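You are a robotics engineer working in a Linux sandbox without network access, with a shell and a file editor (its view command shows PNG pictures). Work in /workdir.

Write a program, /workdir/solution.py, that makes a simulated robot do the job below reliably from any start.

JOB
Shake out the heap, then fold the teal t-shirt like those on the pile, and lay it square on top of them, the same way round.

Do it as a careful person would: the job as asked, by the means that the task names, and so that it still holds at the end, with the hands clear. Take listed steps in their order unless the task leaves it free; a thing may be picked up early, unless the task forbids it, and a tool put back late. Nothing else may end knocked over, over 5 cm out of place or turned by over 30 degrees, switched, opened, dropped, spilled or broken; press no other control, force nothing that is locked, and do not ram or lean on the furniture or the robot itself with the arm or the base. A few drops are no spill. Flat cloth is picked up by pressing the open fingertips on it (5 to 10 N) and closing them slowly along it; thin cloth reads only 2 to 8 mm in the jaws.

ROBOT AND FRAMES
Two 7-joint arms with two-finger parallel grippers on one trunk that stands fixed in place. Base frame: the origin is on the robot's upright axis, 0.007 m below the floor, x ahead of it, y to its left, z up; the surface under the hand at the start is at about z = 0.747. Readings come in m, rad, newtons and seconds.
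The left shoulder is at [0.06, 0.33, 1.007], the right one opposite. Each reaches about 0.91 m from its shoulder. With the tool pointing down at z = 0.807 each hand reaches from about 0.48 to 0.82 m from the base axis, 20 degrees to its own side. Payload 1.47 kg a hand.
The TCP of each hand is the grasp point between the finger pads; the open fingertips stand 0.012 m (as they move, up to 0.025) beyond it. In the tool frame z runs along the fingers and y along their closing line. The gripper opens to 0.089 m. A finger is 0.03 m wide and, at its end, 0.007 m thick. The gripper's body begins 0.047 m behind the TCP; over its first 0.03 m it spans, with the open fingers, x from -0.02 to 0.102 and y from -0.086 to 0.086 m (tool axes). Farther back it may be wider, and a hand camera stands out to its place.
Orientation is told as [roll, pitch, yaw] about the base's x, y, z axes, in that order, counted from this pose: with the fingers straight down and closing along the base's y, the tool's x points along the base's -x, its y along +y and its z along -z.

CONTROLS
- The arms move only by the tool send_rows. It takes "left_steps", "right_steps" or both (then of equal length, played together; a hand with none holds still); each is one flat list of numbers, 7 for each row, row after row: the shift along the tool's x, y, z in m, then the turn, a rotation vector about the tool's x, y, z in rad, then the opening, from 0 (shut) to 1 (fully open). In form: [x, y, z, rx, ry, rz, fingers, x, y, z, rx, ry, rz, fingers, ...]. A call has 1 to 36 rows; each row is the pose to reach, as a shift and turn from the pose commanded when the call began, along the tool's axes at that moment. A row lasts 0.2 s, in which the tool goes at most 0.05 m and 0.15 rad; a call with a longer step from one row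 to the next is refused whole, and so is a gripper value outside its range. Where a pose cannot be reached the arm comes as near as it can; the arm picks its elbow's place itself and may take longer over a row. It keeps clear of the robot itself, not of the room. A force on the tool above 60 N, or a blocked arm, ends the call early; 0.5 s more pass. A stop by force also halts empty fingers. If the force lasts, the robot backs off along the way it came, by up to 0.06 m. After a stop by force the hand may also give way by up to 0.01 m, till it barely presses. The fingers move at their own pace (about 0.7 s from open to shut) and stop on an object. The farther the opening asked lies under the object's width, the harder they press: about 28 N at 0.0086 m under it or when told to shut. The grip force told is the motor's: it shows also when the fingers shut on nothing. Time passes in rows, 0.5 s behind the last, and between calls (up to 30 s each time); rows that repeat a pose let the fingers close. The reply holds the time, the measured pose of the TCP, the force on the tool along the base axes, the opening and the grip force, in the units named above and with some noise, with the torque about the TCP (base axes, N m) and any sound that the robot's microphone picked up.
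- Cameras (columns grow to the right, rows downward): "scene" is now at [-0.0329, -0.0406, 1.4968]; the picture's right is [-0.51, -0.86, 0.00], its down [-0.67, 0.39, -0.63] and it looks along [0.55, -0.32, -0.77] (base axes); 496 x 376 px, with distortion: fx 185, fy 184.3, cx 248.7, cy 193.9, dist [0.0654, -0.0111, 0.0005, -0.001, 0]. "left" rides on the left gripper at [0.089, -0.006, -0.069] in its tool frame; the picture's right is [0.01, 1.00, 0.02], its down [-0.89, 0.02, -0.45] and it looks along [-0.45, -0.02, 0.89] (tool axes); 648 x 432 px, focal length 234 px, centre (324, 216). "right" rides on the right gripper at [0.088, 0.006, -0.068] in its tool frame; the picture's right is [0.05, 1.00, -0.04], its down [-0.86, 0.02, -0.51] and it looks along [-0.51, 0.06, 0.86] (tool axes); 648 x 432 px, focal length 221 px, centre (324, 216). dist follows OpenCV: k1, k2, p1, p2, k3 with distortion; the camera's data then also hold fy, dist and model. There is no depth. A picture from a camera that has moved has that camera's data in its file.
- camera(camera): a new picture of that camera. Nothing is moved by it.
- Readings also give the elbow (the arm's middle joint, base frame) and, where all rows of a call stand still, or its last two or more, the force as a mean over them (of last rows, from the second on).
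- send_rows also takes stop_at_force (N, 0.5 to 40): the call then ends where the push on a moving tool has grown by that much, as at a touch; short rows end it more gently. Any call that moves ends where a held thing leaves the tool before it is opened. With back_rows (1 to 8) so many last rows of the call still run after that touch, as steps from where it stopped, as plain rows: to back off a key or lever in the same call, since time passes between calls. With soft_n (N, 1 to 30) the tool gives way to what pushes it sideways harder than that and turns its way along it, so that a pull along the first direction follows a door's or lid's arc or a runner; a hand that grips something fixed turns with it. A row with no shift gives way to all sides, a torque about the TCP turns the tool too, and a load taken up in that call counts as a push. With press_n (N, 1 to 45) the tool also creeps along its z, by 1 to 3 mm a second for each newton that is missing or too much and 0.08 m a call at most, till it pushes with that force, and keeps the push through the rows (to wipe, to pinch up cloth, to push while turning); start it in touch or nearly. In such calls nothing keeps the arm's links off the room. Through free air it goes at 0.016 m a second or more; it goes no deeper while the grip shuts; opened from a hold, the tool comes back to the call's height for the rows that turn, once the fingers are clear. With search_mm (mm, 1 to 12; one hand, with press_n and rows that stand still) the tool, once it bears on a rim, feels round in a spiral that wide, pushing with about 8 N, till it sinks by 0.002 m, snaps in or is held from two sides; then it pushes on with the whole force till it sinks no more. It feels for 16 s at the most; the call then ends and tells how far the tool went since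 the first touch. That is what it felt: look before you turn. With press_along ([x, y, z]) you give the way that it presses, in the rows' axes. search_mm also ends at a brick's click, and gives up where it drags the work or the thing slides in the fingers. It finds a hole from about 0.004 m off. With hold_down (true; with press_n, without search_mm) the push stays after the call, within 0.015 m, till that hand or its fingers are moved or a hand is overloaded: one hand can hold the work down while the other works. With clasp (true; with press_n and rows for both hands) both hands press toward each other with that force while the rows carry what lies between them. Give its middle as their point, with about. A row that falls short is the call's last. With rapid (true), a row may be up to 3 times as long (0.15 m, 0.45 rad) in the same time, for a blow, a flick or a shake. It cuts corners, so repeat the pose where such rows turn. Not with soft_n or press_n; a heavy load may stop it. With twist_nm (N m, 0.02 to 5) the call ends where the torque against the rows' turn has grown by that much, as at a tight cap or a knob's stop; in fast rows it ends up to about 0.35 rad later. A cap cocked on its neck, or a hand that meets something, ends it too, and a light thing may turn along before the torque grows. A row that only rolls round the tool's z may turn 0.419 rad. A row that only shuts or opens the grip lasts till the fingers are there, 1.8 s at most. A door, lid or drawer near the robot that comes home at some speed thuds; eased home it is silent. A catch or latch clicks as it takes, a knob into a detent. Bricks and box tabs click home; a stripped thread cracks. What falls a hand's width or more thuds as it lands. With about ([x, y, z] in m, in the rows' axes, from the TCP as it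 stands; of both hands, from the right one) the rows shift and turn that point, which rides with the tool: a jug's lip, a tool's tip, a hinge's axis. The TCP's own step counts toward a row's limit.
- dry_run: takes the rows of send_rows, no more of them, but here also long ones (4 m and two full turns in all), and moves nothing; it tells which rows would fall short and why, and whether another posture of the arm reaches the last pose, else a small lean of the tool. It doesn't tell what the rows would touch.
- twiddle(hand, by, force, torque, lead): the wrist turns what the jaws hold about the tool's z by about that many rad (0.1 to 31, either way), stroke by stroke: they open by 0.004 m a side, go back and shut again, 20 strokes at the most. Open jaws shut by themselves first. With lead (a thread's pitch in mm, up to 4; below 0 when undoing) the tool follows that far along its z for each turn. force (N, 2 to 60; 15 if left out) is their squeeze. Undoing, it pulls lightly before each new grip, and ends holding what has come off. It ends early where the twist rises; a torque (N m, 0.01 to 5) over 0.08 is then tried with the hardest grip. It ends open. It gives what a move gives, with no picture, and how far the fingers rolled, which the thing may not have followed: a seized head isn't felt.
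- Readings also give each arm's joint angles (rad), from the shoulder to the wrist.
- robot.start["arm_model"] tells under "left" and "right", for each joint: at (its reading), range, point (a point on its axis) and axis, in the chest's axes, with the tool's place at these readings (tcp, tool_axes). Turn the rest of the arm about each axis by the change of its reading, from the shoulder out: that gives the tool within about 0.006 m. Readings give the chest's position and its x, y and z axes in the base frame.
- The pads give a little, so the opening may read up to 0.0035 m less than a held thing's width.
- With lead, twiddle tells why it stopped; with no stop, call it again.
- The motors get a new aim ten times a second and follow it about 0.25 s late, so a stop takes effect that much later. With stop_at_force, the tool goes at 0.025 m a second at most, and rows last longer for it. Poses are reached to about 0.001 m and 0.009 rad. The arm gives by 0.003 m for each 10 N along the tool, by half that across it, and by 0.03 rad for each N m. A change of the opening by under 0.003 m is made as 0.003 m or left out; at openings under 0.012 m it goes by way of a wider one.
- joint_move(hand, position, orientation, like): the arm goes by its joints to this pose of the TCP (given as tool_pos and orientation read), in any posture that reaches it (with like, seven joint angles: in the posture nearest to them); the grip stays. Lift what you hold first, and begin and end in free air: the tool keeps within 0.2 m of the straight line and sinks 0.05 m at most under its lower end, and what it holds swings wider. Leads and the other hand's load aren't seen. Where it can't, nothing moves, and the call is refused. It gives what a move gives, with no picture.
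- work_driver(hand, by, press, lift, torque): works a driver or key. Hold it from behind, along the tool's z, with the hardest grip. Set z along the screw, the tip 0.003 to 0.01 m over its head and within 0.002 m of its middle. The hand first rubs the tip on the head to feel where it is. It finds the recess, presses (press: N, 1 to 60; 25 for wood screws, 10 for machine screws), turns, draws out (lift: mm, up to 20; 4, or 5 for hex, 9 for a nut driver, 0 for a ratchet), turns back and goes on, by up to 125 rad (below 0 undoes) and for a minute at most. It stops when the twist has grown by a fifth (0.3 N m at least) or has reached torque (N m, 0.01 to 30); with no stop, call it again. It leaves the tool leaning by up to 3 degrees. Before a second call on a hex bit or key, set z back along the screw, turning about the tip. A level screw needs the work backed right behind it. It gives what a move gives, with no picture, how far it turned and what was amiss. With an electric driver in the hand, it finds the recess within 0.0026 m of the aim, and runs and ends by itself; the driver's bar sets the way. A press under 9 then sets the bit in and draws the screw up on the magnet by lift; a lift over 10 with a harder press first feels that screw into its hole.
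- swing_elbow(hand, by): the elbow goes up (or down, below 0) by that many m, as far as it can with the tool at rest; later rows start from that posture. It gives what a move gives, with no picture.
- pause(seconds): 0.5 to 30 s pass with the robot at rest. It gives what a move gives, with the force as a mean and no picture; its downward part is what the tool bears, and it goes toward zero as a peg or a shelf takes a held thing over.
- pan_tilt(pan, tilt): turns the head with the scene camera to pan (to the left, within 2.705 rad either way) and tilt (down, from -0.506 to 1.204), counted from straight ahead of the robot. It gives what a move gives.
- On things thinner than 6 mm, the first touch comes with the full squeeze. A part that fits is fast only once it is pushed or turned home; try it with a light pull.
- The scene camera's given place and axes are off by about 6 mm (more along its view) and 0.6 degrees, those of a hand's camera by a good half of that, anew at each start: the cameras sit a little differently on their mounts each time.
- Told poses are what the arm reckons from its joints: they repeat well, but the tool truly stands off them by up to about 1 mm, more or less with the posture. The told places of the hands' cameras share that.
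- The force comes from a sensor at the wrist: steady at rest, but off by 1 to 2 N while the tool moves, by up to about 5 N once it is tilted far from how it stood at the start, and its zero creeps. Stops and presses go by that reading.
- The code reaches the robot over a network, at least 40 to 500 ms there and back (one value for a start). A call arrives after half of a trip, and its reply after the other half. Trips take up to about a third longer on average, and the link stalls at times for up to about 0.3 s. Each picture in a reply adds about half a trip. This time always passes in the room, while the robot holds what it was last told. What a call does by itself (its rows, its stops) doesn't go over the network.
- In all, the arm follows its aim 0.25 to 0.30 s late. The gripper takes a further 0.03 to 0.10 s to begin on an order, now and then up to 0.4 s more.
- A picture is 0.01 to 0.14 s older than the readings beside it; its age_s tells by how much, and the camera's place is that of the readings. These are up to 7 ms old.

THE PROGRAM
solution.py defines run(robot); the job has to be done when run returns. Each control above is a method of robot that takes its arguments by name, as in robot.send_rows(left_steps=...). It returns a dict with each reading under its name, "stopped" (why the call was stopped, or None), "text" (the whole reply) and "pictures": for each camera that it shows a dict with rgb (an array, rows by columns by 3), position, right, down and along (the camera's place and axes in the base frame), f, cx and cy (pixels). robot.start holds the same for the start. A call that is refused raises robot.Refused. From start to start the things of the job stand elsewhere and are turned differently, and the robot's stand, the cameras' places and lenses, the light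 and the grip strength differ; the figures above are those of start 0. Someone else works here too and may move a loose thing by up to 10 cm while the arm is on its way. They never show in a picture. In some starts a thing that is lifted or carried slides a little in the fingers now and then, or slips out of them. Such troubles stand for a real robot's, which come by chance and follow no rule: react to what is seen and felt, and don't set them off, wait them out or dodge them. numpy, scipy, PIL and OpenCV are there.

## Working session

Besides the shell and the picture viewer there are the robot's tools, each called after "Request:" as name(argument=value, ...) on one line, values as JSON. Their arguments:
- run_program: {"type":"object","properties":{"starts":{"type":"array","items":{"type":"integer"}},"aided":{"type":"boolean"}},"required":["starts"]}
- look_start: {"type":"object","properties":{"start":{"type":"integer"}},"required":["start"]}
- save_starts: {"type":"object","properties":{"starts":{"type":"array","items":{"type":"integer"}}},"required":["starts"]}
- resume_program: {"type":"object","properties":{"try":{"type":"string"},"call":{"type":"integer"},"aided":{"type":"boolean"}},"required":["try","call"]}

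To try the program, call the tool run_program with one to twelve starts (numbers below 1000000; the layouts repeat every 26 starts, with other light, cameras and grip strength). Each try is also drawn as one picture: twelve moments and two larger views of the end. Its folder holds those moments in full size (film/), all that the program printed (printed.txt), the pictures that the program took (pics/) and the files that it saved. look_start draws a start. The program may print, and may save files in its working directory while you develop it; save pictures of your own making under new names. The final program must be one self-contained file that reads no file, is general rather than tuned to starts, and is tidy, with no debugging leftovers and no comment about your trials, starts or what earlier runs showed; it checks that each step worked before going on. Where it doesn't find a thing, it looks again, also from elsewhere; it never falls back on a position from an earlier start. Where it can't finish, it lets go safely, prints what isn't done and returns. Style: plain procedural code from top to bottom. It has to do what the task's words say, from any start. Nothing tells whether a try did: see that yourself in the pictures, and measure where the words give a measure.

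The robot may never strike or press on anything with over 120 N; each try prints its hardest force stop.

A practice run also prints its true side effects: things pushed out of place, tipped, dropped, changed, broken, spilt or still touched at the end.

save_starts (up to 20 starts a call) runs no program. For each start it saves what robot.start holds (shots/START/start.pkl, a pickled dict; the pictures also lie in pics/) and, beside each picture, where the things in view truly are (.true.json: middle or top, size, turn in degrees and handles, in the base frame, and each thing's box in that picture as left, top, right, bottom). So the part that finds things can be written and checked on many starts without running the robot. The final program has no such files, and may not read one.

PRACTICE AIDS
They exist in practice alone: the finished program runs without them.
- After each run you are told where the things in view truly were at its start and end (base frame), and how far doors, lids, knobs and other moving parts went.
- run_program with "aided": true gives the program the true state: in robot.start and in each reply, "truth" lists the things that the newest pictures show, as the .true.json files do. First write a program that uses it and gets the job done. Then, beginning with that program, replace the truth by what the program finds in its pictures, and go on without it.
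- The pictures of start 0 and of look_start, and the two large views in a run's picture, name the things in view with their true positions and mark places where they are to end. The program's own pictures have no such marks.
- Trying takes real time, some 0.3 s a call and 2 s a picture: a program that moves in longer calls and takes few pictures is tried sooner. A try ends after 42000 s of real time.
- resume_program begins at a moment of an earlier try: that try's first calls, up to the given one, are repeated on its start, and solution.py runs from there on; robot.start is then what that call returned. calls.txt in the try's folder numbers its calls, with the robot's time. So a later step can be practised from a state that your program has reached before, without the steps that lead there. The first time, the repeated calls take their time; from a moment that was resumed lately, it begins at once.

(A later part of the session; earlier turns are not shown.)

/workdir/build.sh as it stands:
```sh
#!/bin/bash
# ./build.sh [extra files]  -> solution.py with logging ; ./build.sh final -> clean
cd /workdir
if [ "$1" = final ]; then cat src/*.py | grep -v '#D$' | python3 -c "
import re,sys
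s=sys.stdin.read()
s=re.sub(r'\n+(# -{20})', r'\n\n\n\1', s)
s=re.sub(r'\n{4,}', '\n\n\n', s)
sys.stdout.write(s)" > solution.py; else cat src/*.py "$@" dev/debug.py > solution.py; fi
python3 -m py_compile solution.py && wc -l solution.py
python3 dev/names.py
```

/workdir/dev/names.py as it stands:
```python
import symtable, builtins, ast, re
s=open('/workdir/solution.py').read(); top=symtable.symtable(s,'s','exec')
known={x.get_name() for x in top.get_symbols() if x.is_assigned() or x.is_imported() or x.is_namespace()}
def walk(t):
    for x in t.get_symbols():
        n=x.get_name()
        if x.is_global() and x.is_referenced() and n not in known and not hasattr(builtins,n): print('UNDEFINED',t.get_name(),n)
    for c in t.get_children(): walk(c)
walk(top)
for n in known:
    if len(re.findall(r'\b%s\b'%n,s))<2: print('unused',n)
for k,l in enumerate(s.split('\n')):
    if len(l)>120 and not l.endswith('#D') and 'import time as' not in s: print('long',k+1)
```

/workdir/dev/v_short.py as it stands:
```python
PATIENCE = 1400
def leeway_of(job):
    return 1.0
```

```bash
cd /workdir; cat src/10_motion.py src/30_unfold.py
```

```text
"""Shake out a heaped t-shirt, fold it like those on the pile and lay it on top of them."""
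from contextlib import suppress
from types import SimpleNamespace

import cv2
import numpy as np
from scipy import ndimage, optimize
from scipy.spatial.transform import Rotation

HANDS = ("left", "right")
SHOULDER = {"left": np.array([0.06, 0.33, 1.007]), "right": np.array([0.06, -0.33, 1.007])}
REST = {"left": np.array([0.38, 0.50, 1.12]), "right": np.array([0.42, -0.50, 1.15])}
WRIST_REACH, WRIST_OFFSET, HAND_LENGTH, FINGERTIP = 0.649, 0.076, 0.247, 0.025
FULL_GAP = 0.089
NOMINAL_TABLE = 0.747
PILE_HEIGHT, FINAL_HEIGHT = 0.036, 0.058
PATIENCE = 3800
FINGERS_DOWN, TOOL_AT_ZERO = np.diag([1.0, -1, -1]), np.diag([-1.0, 1, -1])
TILTS = np.dstack(np.meshgrid(*[np.linspace(-1.32, 1.32, 67)] * 2)).reshape(-1, 2)


class Unfinished(Exception):
    """The job cannot go on."""


# ---------------------------------------------------------------- geometry

def size(v):
    return np.linalg.norm(v, axis=-1)


def unit(v):
    return np.asarray(v, float) / max(size(v), 1e-9)


def heading(v):
    return np.arctan2(v[..., 1], v[..., 0])


def ray(angle):
    return np.stack([np.cos(angle), np.sin(angle)], -1)


def left_of(v):
    return v[..., ::-1] * (-1, 1)


def wrap(angle, period=2 * np.pi):
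    return (angle + period / 2) % period - period / 2


def turned(points, angle):
    points = np.asarray(points)
    return points[..., :1] * ray(angle) + points[..., 1:] * left_of(ray(angle))


def excess(value, scale):
    """A cost that is nothing up to 0, and 1 at `scale`."""
    return (np.maximum(value, 0) / scale) ** 2


def cheapest(cost, low, high):
    """The least cost and its parameters, found by sampling ever more closely round the best ones."""
    random = np.random.default_rng(0)
    plans = random.uniform(low, high, (8000, len(low)))
    for width in (0.08, 0.04, 0.02, 0.01):
        best = plans[np.argsort(cost(plans))[:20]]
        plans = np.clip(random.normal(np.repeat(best, 100, axis=0), width * np.subtract(high, low)), low, high)
    costs = cost(plans)
    return costs.min(), plans[np.argmin(costs)]


# ---------------------------------------------------------------- arm motion
# A pose is the TCP's x, y and z, the heading of the tool's x, the fingers' tilt toward x and y, and their gap.

def axes(pose):
    tilt = Rotation.from_rotvec([pose[5], -pose[4], 0])
    return (tilt * Rotation.from_euler("z", pose[3])).as_matrix() @ FINGERS_DOWN


def pointing(tilt):
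    angle = size(tilt)[..., None]
    return np.concatenate([tilt * np.sinc(angle / np.pi), -np.cos(angle)], -1)


def where(job, hand):
    measured = Rotation.from_euler("xyz", job.reply[hand + "_orientation"]).as_matrix() @ TOOL_AT_ZERO
    tilt = unit(measured[:2, 2]) * np.arccos(np.clip(-measured[2, 2], -1, 1))
    yaw = heading(Rotation.from_rotvec([-tilt[1], tilt[0], 0]).apply(measured[:, 0]))
    yaw = job.yaw[hand] + wrap(yaw - job.yaw[hand])
    return np.array([*job.reply[hand + "_tool_pos"], yaw, *tilt, job.gap[hand]])


def fingertips(pose):
    return pose[:3] + FINGERTIP * pointing(pose[4:6])


def changed(pose, shift=(0, 0, 0), gap=None):
    return np.array([*(pose[:3] + shift), *pose[3:6], pose[6] if gap is None else gap])


def from_shoulder(hand, points):
    return np.asarray(points)[..., :2] - SHOULDER[hand][:2]


def spare_reach(hand, tips, tilt):
    """How far the arm is from being stretched."""
    fingers = pointing(tilt)
    wrist = tips - (HAND_LENGTH + FINGERTIP) * fingers - SHOULDER[hand]
    axial = (wrist * fingers).sum(-1)
    radial = np.sqrt(np.maximum(size(wrist) ** 2 - axial ** 2, 0))
    return WRIST_REACH - np.hypot(axial, radial - WRIST_OFFSET)


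def spare_on_table(job, hand, points, yaw, leans):
    """The most reach that a hand has to spare with both fingertips on the table."""
    tips = np.insert(points, 2, job.table, axis=-1)
    return np.max([spare_reach(hand, tips, lean * ray(yaw)) for lean in leans], axis=0)


def pose_at(job, hand, point, height, yaw, gap=0.0, lean=0.0, roll=0.0):
    """The pose with the fingertips' lowest corner at a height over a point, tilted as wanted if the reach allows.

    Leaning keeps both fingertips equally high, and rolling does not.
    """
    tilts = TILTS + (lean, roll)
    corner = np.abs(np.sin(tilts)) @ (0.012, 0.006 + gap / 2)
    tips = np.column_stack([point + 0.011 * np.tanh(5 * tilts[:, :1]) * ray(yaw), job.table + height + corner])
    cost = TILTS ** 2 @ (1, 1 + 300 * gap) + 300 * np.maximum(0.015 - spare_reach(hand, tips, turned(tilts, yaw)), 0)
    wrists = tips - HAND_LENGTH * pointing(turned(tilts, yaw))
    cost += 300 * sum(np.maximum(0.27 - size(from_shoulder(side, wrists)), 0) for side in HANDS)
    too_flat = (tilts[:, 0] < -0.3 - 5 * height) | (size(tilts) > 0.9 + 2 * height)
    best = np.argmin(cost + 1000 * too_flat)
    tilt = turned(tilts[best], yaw)
    return np.array([*(tips[best] - FINGERTIP * pointing(tilt)), yaw, *tilt, gap])


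def within_reach(hand, pose):
    """The pose, tilted farther outward if the arm needs that."""
    pose = pose.copy()
    for _ in range(60):
        if spare_reach(hand, fingertips(pose), pose[4:6]) < 0.012:
            pose[4:6] += 0.01 * unit(from_shoulder(hand, pose))
    return pose


def in_rows(job, routes, shift, turn, soft=False):
    """The routes cut into rows of a greatest shift and turn, the hands in step with each other."""
    routes = {hand: np.array([where(job, hand), *route]) for hand, route in routes.items()}
    legs = np.array([np.diff(route, axis=0) for route in routes.values()])
    rows = np.max([size(legs[..., :3]) / shift, (np.abs(legs[..., 3]) + size(legs[..., 4:6])) / turn,
                   soft * np.abs(legs[..., 6]) / 0.025], axis=(0, 1))
    marks = np.concatenate([[0], np.cumsum(np.maximum(np.ceil(rows), 1))])
    times = sorted([*np.arange(1, marks[-1] + 1), *([0.4, marks[-1] - 0.4] if soft else [])])
    return {hand: np.array([np.interp(times, marks, column) for column in route.T]).T
            for hand, route in routes.items()}


def play(job, paths, **options):
    """Send one pose per row, or more rows where it is too far; tells whether all rows were played."""
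    pace = 3 if options.get("rapid") else 1
    paths = in_rows(job, paths, 0.0495 * pace, 0.148 * pace)
    for first in range(0, len(next(iter(paths.values()))), 36):
        steps = {}
        for hand, path in paths.items():
            here = where(job, hand)
            frame = axes(here)
            steps[hand + "_steps"] = [
                float(value) for pose in path[first:first + 36] for value in (
                    *(frame.T @ (pose[:3] - here[:3])),
                    *Rotation.from_matrix(frame.T @ axes(pose)).as_rotvec(),
                    np.clip(pose[6] / FULL_GAP, 0, 1))]
        job.reply = job.robot.send_rows(**steps, **options)
        cut = bool(job.reply["stopped"]) or "out of reach" in job.reply["text"]
        for hand, path in paths.items():
            rows = path[first:first + 36]
            last = np.argmin(size(rows[:, :3] - job.reply[hand + "_tool_pos"])) if cut else -1
            job.yaw[hand], job.gap[hand] = rows[last, 3], rows[last, 6]
        log_move(job, paths, options)  #D
        if cut:
            return False
    return True


def glide(job, routes, step=0.045, **options):
    """Move through waypoints, starting and ending softly."""
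    return play(job, in_rows(job, routes, step, 0.14, soft=True), **options)


def lifted_clear(job, hand):
    here = where(job, hand)
    return changed(here, (0, 0, max(0.0, job.table + 0.16 - here[2])))


def unwind(job, hand, pose):
    """Bring an empty hand to a pose in free air with the elbow up and the wrist within its range, if it can."""
    outward = float(heading(from_shoulder(hand, pose)))
    with suppress(job.robot.Refused):
        job.reply = job.robot.joint_move(
            hand=hand, position=pose[:3].tolist(),
            orientation=Rotation.from_matrix(axes(pose) @ TOOL_AT_ZERO).as_euler("xyz").tolist(),
            like=[outward if hand == "right" else -outward, -0.2, 0, 1.7, 0, 1.5, 0])
        job.yaw[hand] = pose[3]
        log_move(job, {hand: [where(job, hand)]}, {"joint": 1})  #D


def travel(job, hand, pose):
    """Raise an empty hand and bring it to a pose, in a posture that leaves room for the other arm."""
    arrived = size(where(job, hand) - pose) < 0.02 or glide(job, {hand: [lifted_clear(job, hand), pose]})
    if not arrived or abs(job.reply[hand + "_joint angles"][2]) > 0.3:
        unwind(job, hand, pose)


def rest_pose(hand):
    return np.array([*REST[hand], heading(from_shoulder(hand, REST[hand])), 0, 0, FULL_GAP])


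def park(job, hand):
    travel(job, hand, rest_pose(hand))


# ---------------------------------------------------------------- taking and letting go

def holds(job, *hands, least=0.00015):
    return all(job.gap[hand] == 0 and job.reply[hand + "_finger_gap"] > least for hand in hands)


def easy_yaw(hand, point, yaw):
    """Of the two yaws with the same closing line, the one in the middle of the wrist's range."""
    outward = heading(from_shoulder(hand, point))
    return outward + wrap(yaw - outward, np.pi)


def pinch_yaw(job, hand, point, yaw):
    """The yaw nearest to the wanted one at which the hand gets both fingertips down to a point."""
    yaws = yaw + np.linspace(0, wrap(heading(from_shoulder(hand, point)) - yaw), 16)
    return yaws[np.argmax(np.minimum(spare_on_table(job, hand, point, yaws, (-0.25, 0, 0.3, 0.6)), 0.018))]


def come_down(job, poses):
    if any(spare_reach(hand, fingertips(pose), pose[4:6]) < 0.008 for hand, pose in poses.items()):
        log(job, "UNREACHABLE")  #D
        return False
    return glide(job, {hand: [lifted_clear(job, hand), *(within_reach(hand, changed(pose, (0, 0, rise)))
                                                         for rise in (0.1, 0.02, 0))] for hand, pose in poses.items()})


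def pinch(job, poses, shift=(0, 0, 0)):
    """Press the open fingertips on the cloth and close them along it; tells whether all hands hold it."""
    parts = (0, 0, 0, *np.linspace(0, 1, 7), 1)
    if come_down(job, poses):
        play(job, {hand: [changed(pose, part * np.array(shift), (1 - part) * pose[6]) for part in parts]
                   for hand, pose in poses.items()}, press_n=7)
    return holds(job, *poses)


def let_go(job, hands, sweep, gap=0.03):
    """Open the fingers and draw them up out of the cloth, moving by `sweep` meanwhile."""
    stroke = ((0, 0), (0, 0), (0.4, 0.002), (0.8, 0.008), (1, 0.03), (1, 0.07))
    play(job, {hand: [within_reach(hand, changed(where(job, hand), (*(part * sweep), rise), gap))
                      for part, rise in stroke] for hand in hands})


def set_down(job):
    """Whatever went wrong: trail what is still held onto the free table, and clear both hands."""
    holding, laid = [hand for hand in HANDS if holds(job, hand)][-1:], None
    for hand in HANDS:
        if hand not in holding:
            if job.gap[hand] < 0.03:
                play(job, {hand: [changed(where(job, hand), gap=0.04)] * 3})
            park(job, hand)
    for hand in holding:
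        laid = lay_rope(job, hand)
        park(job, hand)
    return laid


# ---------------------------------------------------------------- both hands together
# A pair is the left and the right hand's point; its line runs from the first to the second.

def pair_at(middle, line, span):
    return np.stack([middle + side * span / 2 * ray(line) for side in (-1, 1)], -2)


def line_of(pair):
    return wrap(heading(pair[..., 1, :] - pair[..., 0, :]) + 1.4) - 1.4


def span_of(pair):
    return size(pair[..., 1, :] - pair[..., 0, :])


def hands_at(job):
    return np.array([fingertips(where(job, hand))[:2] for hand in HANDS])


def leans_for(pair):
    """Hands that work close together lean apart."""
    return np.clip((0.22 - span_of(pair)) / 0.065, 0, 1.6)[..., None] * (0.25, -0.09)


def both_at(job, pair, height, gap=0.0, roll=0.0, twists=(0, 0)):
    """The poses of both hands; in the air, hands that are one behind the other roll toward their own sides."""
    line = line_of(pair)
    apart = (line - np.clip(line, -2.1, -0.8)) * min(3.5 * height, 0.55)
    return {hand: pose_at(job, hand, point, height, line + twist, gap, lean, roll + side * apart)
            for hand, side, point, twist, lean in zip(HANDS, (-1, 1), pair, twists, leans_for(pair))}


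def carry(job, stations, twists=(0, 0), mover=glide, **options):
    poses = [both_at(job, *station, twists=twists) for station in stations]
    return mover(job, {hand: [both[hand] for both in poses] for hand in HANDS}, **options)


def arms_cost(pair):
    """A cost for wrists that come near the other arm, their own shoulder or the end of their turning range."""
    line = line_of(pair)
    wrists = pair - HAND_LENGTH * leans_for(pair)[..., None] * ray(line)[..., None, :]
    cost = 0
    for index, (hand, side) in enumerate(zip(HANDS, (-1, 1))):
        arm, other = from_shoulder(hand, wrists[..., index, :]), from_shoulder(hand, wrists[..., 1 - index, :])
        ahead, aside = np.moveaxis(turned(other, -heading(arm)), -1, 0)
        cost += excess(0.16 - side * aside - 0.5 * np.maximum(ahead - size(arm), 0), 0.04)
        cost += excess(0.29 - size(arm), 0.04) + excess(np.abs(line - heading(arm)) - 2.7, 0.2)
    return cost + excess(0.14 - span_of(pair), 0.02)


def crowding(job, hand, points):
    """A cost for a hand on the table that, leaning as its reach demands, comes near an edge or another thing."""
    arm = from_shoulder(hand, points)
    overhang = 1.2 * arm * np.clip(size(arm)[..., None] - 0.70, 0, 0.14)
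    clearance = np.minimum(*(sample(job.elbowroom, points - part * overhang) for part in (0.4, 1)))
    return excess(0.035 - sample(job.room, points), 0.02) + excess(0.1 - clearance, 0.04)


def stretch_cost(hand, points):
    stretch = size(from_shoulder(hand, points))
    return excess(stretch - 0.68, 0.15) ** 2 + excess(stretch - 0.83, 0.015)


def awkwardness(job, pair):
    """How hard it is to put both hands on the table at once; 1 is about the limit."""
    return arms_cost(pair) + sum(crowding(job, hand, points) + stretch_cost(hand, points)
                                 for hand, points in zip(HANDS, np.moveaxis(pair, -2, 0)))


# ---------------------------------------------------------------- shaking out

ROPE = 0.47
SHOW_AT, SHOW_HEIGHT = np.array([0.50, -0.22]), 0.54
HANG_ORIGIN = np.array([0.60, 0.0])
# Ways to lay the shirt down: beyond the hands (1) or on the robot's side of them (-1), how much farther than
# the hands its lower end is to land (that takes a fling), and a cost for the risk that it lands badly.
LAYS = ((1, -0.02, 0), (-1, -0.02, 0), (1, 0.05, 1.5), (1, 0.11, 3))


def shake(job, *hands):
    poses = {hand: where(job, hand) for hand in hands}
    play(job, {hand: [changed(pose, (0, 0, -drop)) for drop in (0.1, 0.1, 0, 0, 0.1, 0.1, 0)]
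               for hand, pose in poses.items()}, rapid=True)
< truncated lines 361-384 >
...))

    plan = cheapest(cost, (0.25, -0.6, -2.1), (0.8, 0.3, -0.95))[1]
    return plan[:2], plan[2]


def lay_rope(job, hand, turn=0.0):
    """Lift what one hand holds, shake it out, and trail it onto the table with its lowest end first."""
    start, angle = plan_rope(job)
    length = ROPE if hand == "right" else 0.04
    poses = [pose_at(job, hand, start + along * length * ray(angle), height, angle + turn)
             for along, height in ((0.3, 0.60), (-0.06, 0.57), (0.02, 0.48), (0.5, 0.245), (1, 0.015))]
    glide(job, {hand: [lifted_clear(job, hand), poses[0]]})
    if holds(job, hand):
        shake(job, hand)
    laid = holds(job, hand) and glide(job, {hand: poses[1:]})
    let_go(job, [hand], 0.02 * ray(angle))
    job.shirt_at = start + ray(angle) * length / 2
    return SimpleNamespace(along=ray(angle), out=np.zeros(2), way=0) if laid and hand == "right" else None


def bare_pairs(fit):
    """The hem's corners and the sleeves' tips, where both lie bare in a fitted shape, each with its name."""
    found = []
    for in_cut, name in ((HEM_CORNERS, "hem"), (SLEEVE_TIPS, "sleeves")):
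        over, image = mirrored(turned(in_cut, fit.angle) + fit.centre, fit.crease)
        covered = sample(CUT_DISTANCE, turned(image - fit.centre, -fit.angle) + CUT_AT) < 0.01
        if not (covered & (np.abs(over) > 0.04)).any():
            found += [(placed(fit, in_cut[::order]), name) for order in (1, -1)]
    return found


def choose_hold(job, shirt, fit, wanted):
    """The best two places to take a recognised shape by and their name, if any are within reach."""
    options = [(np.inf, None, None)]
    for guesses, name in bare_pairs(fit):
        pair = np.array([grip_by(shirt, lambda edge: 0.9 * edge @ unit(guess - shirt.centre) - size(edge - guess))
                         for guess in guesses])
        if awkwardness(job, pair) < 1.5:
            options.append(((name != wanted) + 0.5 * awkwardness(job, pair), pair, name))
    return min(options, key=lambda option: option[0])[1:]


def choose_ends(job, shirt, laid, shortest):
    """Two places to take an unknown shape by: both ends of a rope, or else one end and what hung lowest."""
    left, low, right = (grip_by(shirt, lambda edge: edge @ toward)
                        for toward in (-laid.along - 0.4 * laid.out, laid.out, laid.along - 0.4 * laid.out))
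    pairs = np.array([(left, low), (low, right)] if laid.way else [(left, right)])
    spans = span_of(pairs) * (awkwardness(job, pairs) < 1.5)
    log(job, "ROPE", *span_of(pairs), awkwardness(job, pairs))  #D
    return (pairs[np.argmax(spans)], "ends") if spans.max() > shortest else (None, None)


def hanging_view(job):
    """The shirt between the hands, drawn onto the upright plane through them, their middle at HANG_ORIGIN."""
    picture = job.robot.camera(camera="scene")["pictures"]["scene"]
    log_photo(job, "scene", picture)  #D
    middle = np.mean([fingertips(where(job, hand)) for hand in HANDS], axis=0)
    flat = map_points() - HANG_ORIGIN
    points = middle + flat @ [[*ray(line_of(hands_at(job))), 0], [0, 0, 1]]
    colours, seen = redraw(picture, points)
    sight = points - picture["position"]
    drop = job.table + PILE_HEIGHT - picture["position"][2]
    behind = picture["position"] + sight * drop / np.minimum(sight[..., 2:], -1e-3)
    seen &= ~sample(grown(job.pile.mask, 0.02), behind[..., :2])
    seen &= (flat[..., 1] < 0.06) & (points[..., 2] > job.table)
    surely_cloth = teal(colours) & (size(flat + (0, 0.07)) < 0.07)
    cast = np.median(colours[surely_cloth], axis=0) / TEAL if surely_cloth.any() else 1
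    found = pieces(opened(teal(colours / cast, 0.07) & seen, 0.006), 0.015)
    if not found:
        return None
    mask = found[0]
    for piece in pieces(print_in(colours, ndimage.binary_fill_holes(~opened(~mask, 0.04)))):
        if found[0][grown(piece, 0.026) & ~grown(piece, 0.016)].mean() > 0.5:
            mask = mask | grown(piece, 0.016)
    mask = ndimage.binary_fill_holes(mask)
    return SimpleNamespace(mask=mask, colours=colours, print=print_in(colours, mask), centre=points_of(mask).mean(0))


def plan_lay(job, shape, span, lay, next_step):
    """The cost of laying the hanging shirt down, and the middle and line of the hands at the end of that.

    `shape` is given along the hands' line from its middle, and by depth under it.
    """
    way, gain, risk = lay
    depth, inner = shape[:, 1].max(), shape.mean(0) + 0.45 * (shape[::2] - shape.mean(0))

    def cost(plans):
        def at(points):
            return plans[:, None, :2] + turned(points * (1, way), plans[:, 2:])

        end, start = (at(np.array([(-span / 2, out), (span / 2, out)])) for out in (-0.028, depth - gain))
        total = excess(0.035 - sample(job.room, at(shape)), 0.012).mean(1)
        total += excess(0.025 - sample(job.gangway, at(np.vstack([shape, inner]))), 0.0035).mean(1)
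        for index, hand in enumerate(HANDS):
            total += crowding(job, hand, 0.95 * end[:, index] + 0.05 * start[:, index])
            for pair, limit, strain in ((end, 0.85, 3), (start, 0.88, 1)):
                stretch = size(from_shoulder(hand, pair[:, index]))
                total += 500 * np.maximum(stretch - limit, 0) + strain * np.maximum(stretch - 0.72, 0)
        return total + arms_cost(end) + arms_cost(start) + next_step(at) + 0.1 * (plans[:, 2] + np.pi / 2) ** 2

    least, plan = cheapest(cost, (0.2, -0.7, -2.5), (0.85, 0.2, -0.5))
    return least + risk, plan[:2], plan[2], way, gain


def lay_out(job, shape, twists, wanted, stake, next_step, strict=False):
    """Trail the shirt from both hands onto the table, with a fling where the arms are too short for that.

    It goes the `wanted` way unless the other costs less by `stake`: then that way, or if `strict` none.
    """
    span, depth = span_of(hands_at(job)) - 0.012, shape[:, 1].max()
    plans = [plan_lay(job, shape, span, (way, gain, risk + stake * (way != wanted)), next_step)
             for way, gain, risk in LAYS]
    end, line, way, gain = min(plans, key=lambda plan: plan[0])[1:]
    log(job, "LAY", min(p[0] for p in plans), end, line, "way", way, "gain", gain, "depth", depth, "span", span, np.array([p[0] for p in plans]))  #D
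    if strict and way != wanted:
        return None
    out = way * left_of(ray(line))
    job.shirt_at = end + out * depth / 2

    def stations(*steps):
        return [(pair_at(end + out * ahead, line, span), height) for ahead, height in steps]

    far, high = depth - gain, depth + 0.07
    if gain > 0:
        back = max(far - 0.3, -0.03)
        laid = carry(job, stations((back, high)), twists) and carry(job, stations(
            (0.7 * back + 0.3 * far, high), (0.3 * back + 0.7 * far, high), (far, high - 0.02),
            (far - 0.01, high - 0.14), (0.8 * far, max(high - 0.26, 0.08)), (0.6 * far, max(high - 0.37, 0.06)),
            (0.42 * far, max(high - 0.48, 0.045)), (0.26 * far, 0.025), (0.12 * far, 0.015), (0.03 * far, 0.012),
            (0, 0.01)), twists, play, rapid=True)
    else:
        laid = carry(job, stations((far - 0.03, high), (far, depth + 0.025), (depth - 0.085, depth - 0.04),
                                   (depth / 2 - 0.045, depth / 2), (-0.015, 0.01)), twists)
    if not laid:
        return None
    let_go(job, HANDS, -0.03 * out)
    park(job, "left")
    return SimpleNamespace(along=ray(line), out=out, way=way)


def hold_up(job, pair, slack, taut):
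    """Lift the shirt with both hands, stretch and shake it; returns the view of it and the hands' twists."""
    line = line_of(pair)
    twists = [pinch_yaw(job, hand, point, line) - line for hand, point in zip(HANDS, pair)]
    if pinch(job, both_at(job, pair, 0.008, 0.04, twists=twists)):
        carry(job, [(pair_at(pair.mean(0), line, span_of(pair) - 0.02), 0.1),
                    (pair_at(SHOW_AT, -np.pi / 2, slack), SHOW_HEIGHT)], twists)
    if holds(job, *HANDS):
        carry(job, [(pair_at(SHOW_AT, -np.pi / 2, taut), SHOW_HEIGHT)], twists, stop_at_force=1.5)
    if holds(job, *HANDS):
        shake(job, *HANDS)
    return holds(job, *HANDS) and hanging_view(job), twists


def spread(job, pair, way, shunned):
    """Shake the shirt out by two far ends, and lay it down so that better holds come within reach.

    It goes face down by preference, unless that way has just led nowhere and is `shunned`.
    """
    hanging, twists = hold_up(job, pair, span_of(pair) - 0.03, span_of(pair) + 0.12)
    if not hanging:
        return None
    fit = fit_creased(hanging)
    log(job, "HANG span", span_of(hands_at(job)), "open", area(hanging.mask) / area(CUT_MASK), "error", fit.error, "print", area(hanging.print), [w for _, w in bare_pairs(fit)])  #D
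    log_map(job, "hang", hanging.colours, [hanging.mask, hanging.print], [HANG_ORIGIN], [placed(fit, CUT_EDGE)])  #D

    def next_hold(at):
        return np.min([(name != "hem") + 4 * np.tanh(awkwardness(job, at((points - HANG_ORIGIN) * (1, -1))) / 3)
                       for points, name in bare_pairs(fit)] or [0], axis=0)

    face_down = 1 if area(hanging.print) > 0.0004 else way or -1
    hem_is_next = any(name == "hem" for _, name in bare_pairs(fit))
    return lay_out(job, (outline(hanging.mask)[::16] - HANG_ORIGIN) * (1, -1), twists,
                   -shunned or face_down, 2.5 * hem_is_next, next_hold)


def hung_by_hem(points):
    """Where points of the cut hang under the hem's middle; the sleeves droop."""
    return np.column_stack([np.clip(points[:, 1], -0.21, 0.21), points[:, 0] + 0.195])


def spread_by_hem(job, pair, way):
    """Shake the shirt out by its hem and lay it on its face, the way that is known or that its print shows."""
    hanging, twists = hold_up(job, pair, min(span_of(pair), 0.25), 0.32)
    if not hanging:
        return None
    log(job, "HANG span", span_of(hands_at(job)), "open", area(hanging.mask) / area(CUT_MASK), "print", area(hanging.print))  #D
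    log_map(job, "hang", hanging.colours, [hanging.mask, hanging.print], [HANG_ORIGIN])  #D

    def side_folds(at):
        stretch = size(from_shoulder("right", at(hung_by_hem(np.vstack([HEM_CORNERS, SLEEVE_TIPS])))))
        return (excess(stretch - 0.72, 0.08) + excess(0.28 - stretch, 0.06)).sum(1)

    way = way or (1 if area(hanging.print) > 0.0004 else -1)
    return lay_out(job, hung_by_hem(CUT_EDGE[::2]), twists, way, 2.5, side_folds, strict=True)


def time_left(job):
    return PATIENCE - job.reply["t"]


def leeway_of(job):
    """The factor on all tolerances, which widen a little as the time runs out."""
    return np.interp(time_left(job), (600, 2400), (1.3, 1))


def lies_open(job, shirt, fit):
    """Whether the shirt lies whole from collar to hem, with its sides spread out."""
    outside = outside_of(shirt.mask)
    flaws = [np.abs(sample(outside, placed(fit, marks))).max() / limit
             for marks, limit in ((CUT_COLLAR, 0.015), (CUT_SHOULDERS, 0.022), (CUT_SIDES, 0.03), (CUT_HEM, 0.03))]
    log(job, "OPEN?", np.array(flaws), "error", fit.error, "print", area(shirt.print))  #D
    return max(flaws) < leeway_of(job)


def choose_tip(job, shirt, along):
    """The bit of cloth that sticks out most, away from both ends of its length; its direction and prominence."""
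    core = distance_to(opened(shirt.mask, min(0.05, 0.8 * depth_in(shirt.mask).max())))
    ends = [] if along is None else np.percentile(outline(shirt.mask) @ along, (0, 100))

    def prominence(edge):
        cost = 2 * np.maximum(0.05 - sample(job.room, edge), 0)
        cost += np.maximum(np.abs(size(from_shoulder("right", edge)) - 0.53) - 0.26, 0)
        for end, keep_off in zip(ends, (0.06, 0.11)):
            cost += np.maximum(keep_off - np.abs(edge @ along - end), 0)
        return sample(core, edge) - cost

    tip, out = tip_of(shirt, lambda edge: prominence(edge) + edge @ job.random.normal(0, 0.03, 2))
    return tip, out, prominence(tip)


def dangle(job, shirt, step, laid):
    """Shake the shirt out by one bit of it and lay it down at full length; returns the bit's name, and how it lies."""
    tip, out, prominence = choose_tip(job, shirt, laid and laid.along)
    if laid and (step in (None, "flank") or step == "tip" and prominence < 0.035):
        step, (tip, out) = "end", tip_of(shirt, lambda edge: -edge @ laid.along)
    else:
        step = "flank" if step in ("tip", "end") else "tip"
    log(job, "SINGLE", step, tip, prominence)  #D
    yaw = pinch_yaw(job, "right", tip, easy_yaw("right", tip, heading(out)))
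    taken = pinch(job, {"right": pose_at(job, "right", tip - 0.018 * out, 0.008, yaw, 0.045)})
    return step, taken and lay_rope(job, "right", np.pi * (ray(yaw) @ out < 0))


def shake_out(job, laid):
    """Work from the heap to a shirt that lies open on its face; returns the view of it and the fitted cut.

    Dangling brings a corner to each end, spreading by those shows both sleeves, and spreading by them the hem.
    If there is no room to lay it face down from its hem, it is dangled by its other end to turn it round.
    """
    step, dangles, guesses, repeats, turn_round = None, 0, 0, 0, False
    while time_left(job) > 0:
        shirt = find_shirt(job)
        pair, hold, way = None, None, None
        if step == "hem":
            fit, face_up = fit_open(shirt, heading(laid.out)), area(shirt.print) > 0.0004
            log_map(job, "flat", shirt.colours, [shirt.mask], [], [placed(fit, CUT_EDGE)])  #D
            if lies_open(job, shirt, fit) and not face_up:
                return shirt, fit
            if fit.error < 0.008:
                pair, hold = choose_hold(job, shirt, fit, "sleeves")
                way = laid.way * (-1) ** (int(face_up) + (hold == "sleeves"))
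        if laid and laid.way and not hold and area(shirt.mask) > 0.47 * area(CUT_MASK):
            fit = fit_creased(shirt)
            log(job, "CREASED", fit.error, [(w, round(float(awkwardness(job, p)), 1)) for p, w in bare_pairs(fit)])  #D
            if fit.error < job.random.uniform(0.008, 0.012):
                pair, hold = choose_hold(job, shirt, fit, "hem")
        if laid and not hold and guesses < 3 and not turn_round:
            pair, hold = choose_ends(job, shirt, laid, np.interp(dangles, (0, 1, 6), (0.25, 0.41, 0.35)))
        repeats = repeats + 1 if hold == step == "sleeves" else 0
        hold and log(job, "PAIR", repr(hold), pair.ravel(), "repeats", repeats)  #D
        if hold == "hem":
            step, laid = hold, spread_by_hem(job, pair, way)
        elif hold and repeats < 3:
            step, laid = hold, spread(job, pair, way, laid.way if repeats else 0)
        else:
            step, laid = dangle(job, shirt, step, laid)
        dangles, guesses = (0, guesses + (hold == "ends")) if hold else (dangles + 1, 0)
        turn_round = step == "hem" and holds(job, *HANDS) and job.random.random() < 0.85
        if not laid:
            step, laid = None, set_down(job)
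    raise Unfinished("it would not come to lie open and smooth")
```

```bash
cd /workdir; ls runs | tail -15; tail -5 solution.py; grep -n PATIENCE solution.py
```

```text
038_start263
038_start266
038_start267
039_start289
039_start290
039_start291
039_start293
039_start297
039_start298
039_start301
039_start303
039_start306
039_start307
039_start308
039_start310
    try:
        _run(_Wrap(robot))
    except Exception:
        open('log.txt', 'a').write(_tb.format_exc())
        print(_tb.format_exc()[-60:])
17:PATIENCE = 3800
1040:    return PATIENCE - job.reply["t"]
1537:PATIENCE = 1400
```

```bash
cd /workdir; ./build.sh dev/v_short.py; timeout 500 python3 dev/mock2.py 033_start182 26 32 2>&1 | tail -8
```

```text
1589 solution.py
True
True
```

Request:
run_program(starts=[316,342,368,394,420,446,315,341,334,336,317,314])

```text
start 316: the program ran to its end; ended at 1271 s after 383 calls; force stops 0; side effects: none; picture: runs/040_start316/film.png
truly, at the start (base frame, m): teal t-shirt middle [0.652, -0.338, 0.765], its own corners (two of the hem, then the upper outer ends) [[0.636, -0.271, 0.735], [0.642, -0.326, 0.734], [0.562, -0.396, 0.734], [0.714, -0.272, 0.734]], the middle of its top edge [0.655, -0.433, 0.735], 20% lying open; folded teal t-shirt middle [0.506, -0.102, 0.763]; folded teal t-shirt middle [0.514, -0.102, 0.743]
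truly, at the end (base frame, m): teal t-shirt middle [0.502, -0.082, 0.783], its own corners (two of the hem, then the upper outer ends) [[0.585, -0.163, 0.783], [0.526, -0.175, 0.784], [0.558, -0.075, 0.781], [0.454, -0.016, 0.78]], the middle of its top edge [0.593, -0.146, 0.787], 28% lying open
Not done: the t-shirt is not neatly folded and stacked: it is on the pile, but not square

start 342: the program ran to its end; ended at 719 s after 214 calls; force stops 0; side effects: none; picture: runs/040_start342/film.png
truly, at the start (base frame, m): teal t-shirt middle [0.652, -0.338, 0.765], its own corners (two of the hem, then the upper outer ends) [[0.636, -0.271, 0.735], [0.642, -0.326, 0.734], [0.562, -0.396, 0.734], [0.714, -0.272, 0.734]], the middle of its top edge [0.655, -0.433, 0.735], 20% lying open; folded teal t-shirt middle [0.506, -0.102, 0.763]; folded teal t-shirt middle [0.514, -0.102, 0.743]
truly, at the end (base frame, m): teal t-shirt middle [0.506, -0.094, 0.783], its own corners (two of the hem, then the upper outer ends) [[0.592, -0.138, 0.782], [0.538, -0.182, 0.79], [0.527, -0.111, 0.777], [0.568, -0.088, 0.782]], the middle of its top edge [0.566, -0.177, 0.775], 28% lying open

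start 368: the program ran to its end; ended at 1442 s after 420 calls; force stops 0; side effects: none; picture: runs/040_start368/film.png
truly, at the start (base frame, m): teal t-shirt middle [0.652, -0.338, 0.765], its own corners (two of the hem, then the upper outer ends) [[0.636, -0.271, 0.735], [0.642, -0.326, 0.734], [0.562, -0.396, 0.734], [0.714, -0.272, 0.734]], the middle of its top edge [0.655, -0.433, 0.735], 20% lying open; folded teal t-shirt middle [0.506, -0.102, 0.763]; folded teal t-shirt middle [0.514, -0.102, 0.743]
truly, at the end (base frame, m): teal t-shirt middle [0.529, -0.487, 0.748], its own corners (two of the hem, then the upper outer ends) [[0.686, -0.46, 0.735], [0.606, -0.737, 0.741], [0.512, -0.496, 0.738], [0.431, -0.272, 0.738]], the middle of its top edge [0.529, -0.372, 0.735], 45% lying open
Not done: the t-shirt is not neatly folded and stacked: it would not come to lie open and smooth

start 394: the program ran to its end; ended at 928 s after 294 calls; force stops 0; side effects: none; picture: runs/040_start394/film.png
truly, at the start (base frame, m): teal t-shirt middle [0.652, -0.338, 0.765], its own corners (two of the hem, then the upper outer ends) [[0.636, -0.271, 0.735], [0.642, -0.326, 0.734], [0.562, -0.396, 0.734], [0.714, -0.272, 0.734]], the middle of its top edge [0.655, -0.433, 0.735], 20% lying open; folded teal t-shirt middle [0.506, -0.102, 0.763]; folded teal t-shirt middle [0.514, -0.102, 0.743]
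truly, at the end (base frame, m): teal t-shirt middle [0.5, -0.098, 0.783], its own corners (two of the hem, then the upper outer ends) [[0.586, -0.144, 0.782], [0.545, -0.179, 0.785], [0.55, -0.087, 0.784], [0.489, -0.135, 0.781]], the middle of its top edge [0.579, -0.175, 0.776], 27% lying open

start 420: the program ran to its end; ended at 1032 s after 313 calls; force stops 0; side effects: none; picture: runs/040_start420/film.png
truly, at the start (base frame, m): teal t-shirt middle [0.652, -0.338, 0.765], its own corners (two of the hem, then the upper outer ends) [[0.636, -0.271, 0.735], [0.642, -0.326, 0.734], [0.562, -0.396, 0.734], [0.714, -0.272, 0.734]], the middle of its top edge [0.655, -0.433, 0.735], 20% lying open; folded teal t-shirt middle [0.506, -0.102, 0.763]; folded teal t-shirt middle [0.514, -0.102, 0.743]
truly, at the end (base frame, m): teal t-shirt middle [0.499, -0.086, 0.784], its own corners (two of the hem, then the upper outer ends) [[0.595, -0.161, 0.785], [0.535, -0.187, 0.785], [0.501, -0.103, 0.777], [0.475, -0.032, 0.784]], the middle of its top edge [0.574, -0.151, 0.784], 27% lying open

start 446: the program ran to its end; ended at 1140 s after 338 calls; force stops 0; side effects: none; picture: runs/040_start446/film.png
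truly, at the start (base frame, m): teal t-shirt middle [0.652, -0.338, 0.765], its own corners (two of the hem, then the upper outer ends) [[0.636, -0.271, 0.735], [0.642, -0.326, 0.734], [0.562, -0.396, 0.734], [0.714, -0.272, 0.734]], the middle of its top edge [0.655, -0.433, 0.735], 20% lying open; folded teal t-shirt middle [0.506, -0.102, 0.763]; folded teal t-shirt middle [0.514, -0.102, 0.743]
truly, at the end (base frame, m): teal t-shirt middle [0.496, -0.084, 0.784], its own corners (two of the hem, then the upper outer ends) [[0.568, -0.166, 0.786], [0.529, -0.182, 0.786], [0.532, -0.095, 0.781], [0.466, -0.011, 0.782]], the middle of its top edge [0.571, -0.162, 0.789], 26% lying open

start 315: the program ran to its end; ended at 582 s after 185 calls; force stops 0; side effects: none; picture: runs/040_start315/film.png
truly, at the start (base frame, m): teal t-shirt middle [0.587, -0.277, 0.763], its own corners (two of the hem, then the upper outer ends) [[0.635, -0.3, 0.734], [0.605, -0.3, 0.744], [0.662, -0.2, 0.734], [0.564, -0.356, 0.734]], the middle of its top edge [0.558, -0.182, 0.742], 19% lying open; folded teal t-shirt middle [0.562, -0.043, 0.763]; folded teal t-shirt middle [0.564, -0.035, 0.743]; white basket middle [0.824, 0.137, 0.763], turned -83.0 degrees
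truly, at the end (base frame, m): teal t-shirt middle [0.551, -0.045, 0.785], its own corners (two of the hem, then the upper outer ends) [[0.631, 0.021, 0.79], [0.629, -0.014, 0.779], [0.588, -0.063, 0.781], [0.475, -0.043, 0.785]], the middle of its top edge [0.649, 0.0, 0.781], 25% lying open

start 341: the program ran to its end; ended at 790 s after 232 calls; force stops 0; side effects: none; picture: runs/040_start341/film.png
truly, at the start (base frame, m): teal t-shirt middle [0.587, -0.277, 0.763], its own corners (two of the hem, then the upper outer ends) [[0.635, -0.3, 0.734], [0.605, -0.3, 0.744], [0.662, -0.2, 0.734], [0.564, -0.356, 0.734]], the middle of its top edge [0.558, -0.182, 0.742], 19% lying open; folded teal t-shirt middle [0.562, -0.043, 0.763]; folded teal t-shirt middle [0.564, -0.035, 0.743]
truly, at the end (base frame, m): teal t-shirt middle [0.554, -0.048, 0.784], its own corners (two of the hem, then the upper outer ends) [[0.617, 0.043, 0.788], [0.631, -0.022, 0.788], [0.585, -0.013, 0.778], [0.493, -0.037, 0.786]], the middle of its top edge [0.65, 0.007, 0.776], 29% lying open

start 334: the program ran to its end; ended at 745 s after 228 calls; force stops 0; side effects: none; picture: runs/040_start334/film.png
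truly, at the start (base frame, m): teal t-shirt middle [0.634, -0.332, 0.77], its own corners (two of the hem, then the upper outer ends) [[0.568, -0.275, 0.746], [0.611, -0.318, 0.744], [0.575, -0.427, 0.744], [0.636, -0.226, 0.744]], the middle of its top edge [0.672, -0.408, 0.745], 22% lying open; folded teal t-shirt middle [0.517, 0.045, 0.773]; folded teal t-shirt middle [0.518, 0.053, 0.753]
truly, at the end (base frame, m): teal t-shirt middle [0.5, 0.042, 0.794], its own corners (two of the hem, then the upper outer ends) [[0.562, 0.108, 0.794], [0.624, 0.068, 0.8], [0.473, 0.074, 0.802], [0.428, 0.074, 0.79]], the middle of its top edge [0.597, 0.087, 0.794], 27% lying open

start 336: the program ran to its end; ended at 1534 s after 489 calls; force stops 0; side effects: none; picture: runs/040_start336/film.png
truly, at the start (base frame, m): teal t-shirt middle [0.583, -0.353, 0.779], its own corners (two of the hem, then the upper outer ends) [[0.527, -0.329, 0.75], [0.573, -0.333, 0.773], [0.483, -0.409, 0.75], [0.589, -0.288, 0.75]], the middle of its top edge [0.568, -0.454, 0.756], 19% lying open; folded teal t-shirt middle [0.501, -0.081, 0.779]; folded teal t-shirt middle [0.503, -0.073, 0.759]
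truly, at the end (base frame, m): teal t-shirt middle [0.489, -0.098, 0.798], its own corners (two of the hem, then the upper outer ends) [[0.46, -0.202, 0.786], [0.571, -0.04, 0.781], [0.481, -0.08, 0.782], [0.473, -0.03, 0.785]], the middle of its top edge [0.583, -0.033, 0.784], 26% lying open
Not done: the t-shirt is not neatly folded and stacked: it is on the pile, but not square

start 317: the program ran to its end; ended at 504 s after 179 calls; force stops 0; side effects: none; picture: runs/040_start317/film.png
truly, at the start (base frame, m): teal t-shirt middle [0.57, -0.367, 0.771], its own corners (two of the hem, then the upper outer ends) [[0.598, -0.459, 0.746], [0.633, -0.392, 0.746], [0.67, -0.307, 0.746], [0.526, -0.44, 0.746]], the middle of its top edge [0.581, -0.285, 0.747], 20% lying open; folded teal t-shirt middle [0.432, 0.012, 0.775]; folded teal t-shirt middle [0.436, 0.02, 0.755]; white basket middle [0.788, 0.002, 0.775], turned -98.0 degrees
truly, at the end (base frame, m): teal t-shirt middle [0.425, 0.018, 0.795], its own corners (two of the hem, then the upper outer ends) [[0.507, 0.047, 0.798], [0.521, -0.001, 0.798], [0.453, -0.037, 0.796], [0.435, 0.085, 0.795]], the middle of its top edge [0.53, 0.037, 0.787], 27% lying open

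start 314: the program ran to its end; ended at 473 s after 157 calls; force stops 0; side effects: none; picture: runs/040_start314/film.png
truly, at the start (base frame, m): teal t-shirt middle [0.56, -0.277, 0.763], its own corners (two of the hem, then the upper outer ends) [[0.611, -0.294, 0.736], [0.56, -0.287, 0.775], [0.63, -0.228, 0.736], [0.541, -0.358, 0.736]], the middle of its top edge [0.541, -0.251, 0.737], 19% lying open; folded teal t-shirt middle [0.492, 0.071, 0.765]; folded teal t-shirt middle [0.498, 0.077, 0.745]
truly, at the end (base frame, m): teal t-shirt middle [0.474, 0.075, 0.785], its own corners (two of the hem, then the upper outer ends) [[0.593, 0.087, 0.79], [0.58, 0.048, 0.783], [0.491, 0.081, 0.779], [0.436, 0.138, 0.782]], the middle of its top edge [0.579, 0.092, 0.79], 28% lying open
```

```bash
cd /workdir; python3 dev/story.py 040 2>&1 | cut -c1-420 | head -150
```

```text
14 s8 e9 ends10 lay- hem12 lay+ open15(0.4,0.2,0.2,0.3) t t t t aim0r NEAT25(0.1,0.0,0.3,0.3) HALVE28(0.03>0.047) aim7113 aim139 aim0 NEAT31(0.0,0.5,0.2,0.3) tog34(168) m35(-15,-7) m36(-15,1) PILE ON37(11,940,-7,2) c-0.00
15 s8 e9 ends10 lay- hem12 lay- open14(0.9,1.9,0.2,0.4) sleeves14 lay+ hem16 lay- open18(0.7,1.0,0.2,0.3) sleeves18 lay+ hem20 lay- open22(0.7,0.5,0.1,0.2) t t t t aim3r aim0 NEAT31(0.1,0.9,0.8,0.7) HALVE34(0.12>0.137) aim0r NEAT35(0.5,0.8,0.5,0.2) tog38(144) m39(-2,8) m40(-4,2) PILE ON41(7,964,3,-8) c-0.00
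16 s8 e9 ends10 lay+ s13 e14 ends15 lay- sleeves17 lay- hem19 lay+ e21 ends22 lay- hem24 lay+ open26(2.1,2.0,0.2,2.4) sleeves26 lay- hem28 lay+ open31(1.0,0.7,0.1,0.8) sleeves31 lay- hem33 lay+ open35(1.2,0.9,0.2,1.0) sleeves35 lay- hem37 lay+ open40(1.5,1.1,0.3,1.2) sleeves40 lay- hem42 lay+ open44(1.2,0.8,0.1,0.9) sleeves44 lay- hem46 lay+ open49(1.0,0.4,0.1,0.8) t t t t aim142r aim29 aim5 NEAT61(0.0,0.2,0.8,0.7) H
17 s8 ends9 lay+ s12 ends13 lay- hem15 lay+ open18(0.4,0.1,0.2,0.5) t t t t aim30 aim9 aim3 NEAT30(0.9,0.6,0.5,0.8) HALVE33(0.03>0.020) aim11575 aim523 aim2 NEAT36(0.1,0.1,0.2,0.4) tog39(251) m40(9,4) PILE ON41(10,1046,8,4) c-0.00
34 s8 e9 ends10 lay- ends12 lay+ s14 ends15 lay+ sleeves18 lay- ends20 lay- sleeves22 lay- hem24 lay+ open27(0.5,0.5,0.1,0.9) t t t t aim87 aim3 NEAT36(0.3,0.2,0.4,0.5) HALVE39(0.06>0.070) aim6250 aim430 aim0r NEAT42(0.0,0.4,0.2,0.5) tog45(165) m46(-9,5) PILE ON47(12,1040,4,4) c-0.00
36 s8 e9 ends10 lay+ s13 !!58 s14 e15 ends16 lay+ s19 ends20 lay+ s23 ends24 lay- hem26 lay+ open29(0.4,0.3,0.3,0.1) t t t t aim57 aim4 NEAT41(0.5,0.0,0.4,0.7) HALVE44(0.03>0.029) aim7785 aim1561 aim266 aim0r NEAT48(0.1,0.5,0.7,0.6) tog51(167) m52(-3,4) PILE ON53(19,1065,-4,2) c-0.00 ends55 lay- ends57 lay- hem59 lay+ e61 f62 e63 f64 e65 ends66 lay+ s69 ends70 lay- hem72 lay+ open75(0.7,0.6,0.2,0.5) t t t t aim85 aim
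41 s8 e9 f10 e11 ends12 lay- ends14 lay+ s16 e17 ends18 lay- hem20 lay+ open23(0.4,0.2,0.3,0.6) t t t t aim17 aim5r aim2 NEAT34(0.4,0.1,0.6,0.6) HALVE37(0.03>0.035) aim10265 aim1353 aim82 aim0 NEAT41(0.1,0.4,0.2,0.4) tog44(176) m45(-9,-5) PILE ON46(14,1119,5,-10) c-0.02
42 s8 e9 ends10 lay- sleeves12 lay- hem14 lay+ open16(2.1,2.1,0.2,2.2) sleeves16 lay- hem18 lay+ open20(0.9,0.8,0.2,0.8) t t t t aim125 aim6 NEAT29(0.6,0.1,0.2,0.4) HALVE32(0.06>0.055) aim9277 aim4168 aim1115 aim121 aim17 aim0 NEAT38(0.3,0.1,0.4,0.4) tog41(257) m42(2,2) PILE ON43(7,1053,7,1) c-0.00
68 s8 e9 ends10 lay+ s12 e13 ends14 lay+ s16 ends17 lay+ sleeves20 lay+ hem22 lay+ open25(1.4,1.3,0.3,1.6) sleeves25 lay- hem27 lay+ open30(1.8,1.5,0.4,1.7) sleeves30 lay+ s32 ends33 lay+ s36 ends37 lay+ sleeves40 lay- hem42 lay+ e44 ends45 lay- hem47 lay+ open50(2.3,2.0,0.2,1.9) hem50 lay+ open53(1.9,1.5,0.4,1.8) hem53 lay+ open56(0.9,0.6,0.3,0.8) t t t t aim77 aim19 NEAT67(0.1,1.0,0.5,0.6) e68 f69 ends70 lay+ sleev
94 s8 f9 ends10 lay- hem12 lay+ ends14 lay+ s17 ends18 lay- hem20 lay+ e22 ends23 lay- hem25 lay+ open28(1.3,1.0,0.4,1.3) sleeves28 lay- hem30 lay+ open33(1.0,0.6,0.2,0.7) t t t t aim156r aim45 aim4 NEAT45(0.4,0.3,0.3,0.5) HALVE48(0.06>0.062) aim6808 aim2025 aim491 aim65 aim0r NEAT53(0.1,0.4,0.1,0.3) tog56(323) m57(-7,-6) PILE ON58(5,1017,4,-6) c-0.00
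20 s8 e9 ends10 lay+ s13 ends14 lay- hem16 lay+ open19(1.9,1.7,0.4,1.9) sleeves19 lay- hem22 lay+ open25(1.6,1.4,0.3,1.4) sleeves25 lay- hem27 lay+ open30(1.4,0.6,0.4,0.7) sleeves30 lay- hem33 lay+ open36(1.1,0.5,0.3,0.5) sleeves36 lay- hem39 lay+ open42(0.5,0.3,0.3,0.4) t t t t aim107 aim5 NEAT55(0.1,0.6,0.5,0.4) HALVE58(0.06>0.061) aim5604 aim1530 aim381 aim9r aim0 NEAT63(0.3,0.0,0.1,0.5) tog66(350) m67(-10,-3) PIL
46 s8 e9 ends10 lay+ ends12 lay- ends14 lay+ s16 ends17 lay+ sleeves20 lay+ sleeves23 lay- hem25 lay+ e27 ends28 lay+ sleeves30 lay+ sleeves32 lay- hem34 lay+ open37(1.5,0.5,0.2,0.8) sleeves37 lay- hem40 lay+ open43(0.7,0.3,0.2,0.6) t t t t aim89 aim6 NEAT54(0.1,0.4,0.4,0.3) HALVE57(0.06>0.063) aim5051 aim1180 aim297 aim19 aim0r NEAT62(0.3,0.2,0.2,0.4) tog65(217) m66(4,-13) m67(4,-4) PILE ON68(10,1008,-6,-0) c-0.00
```

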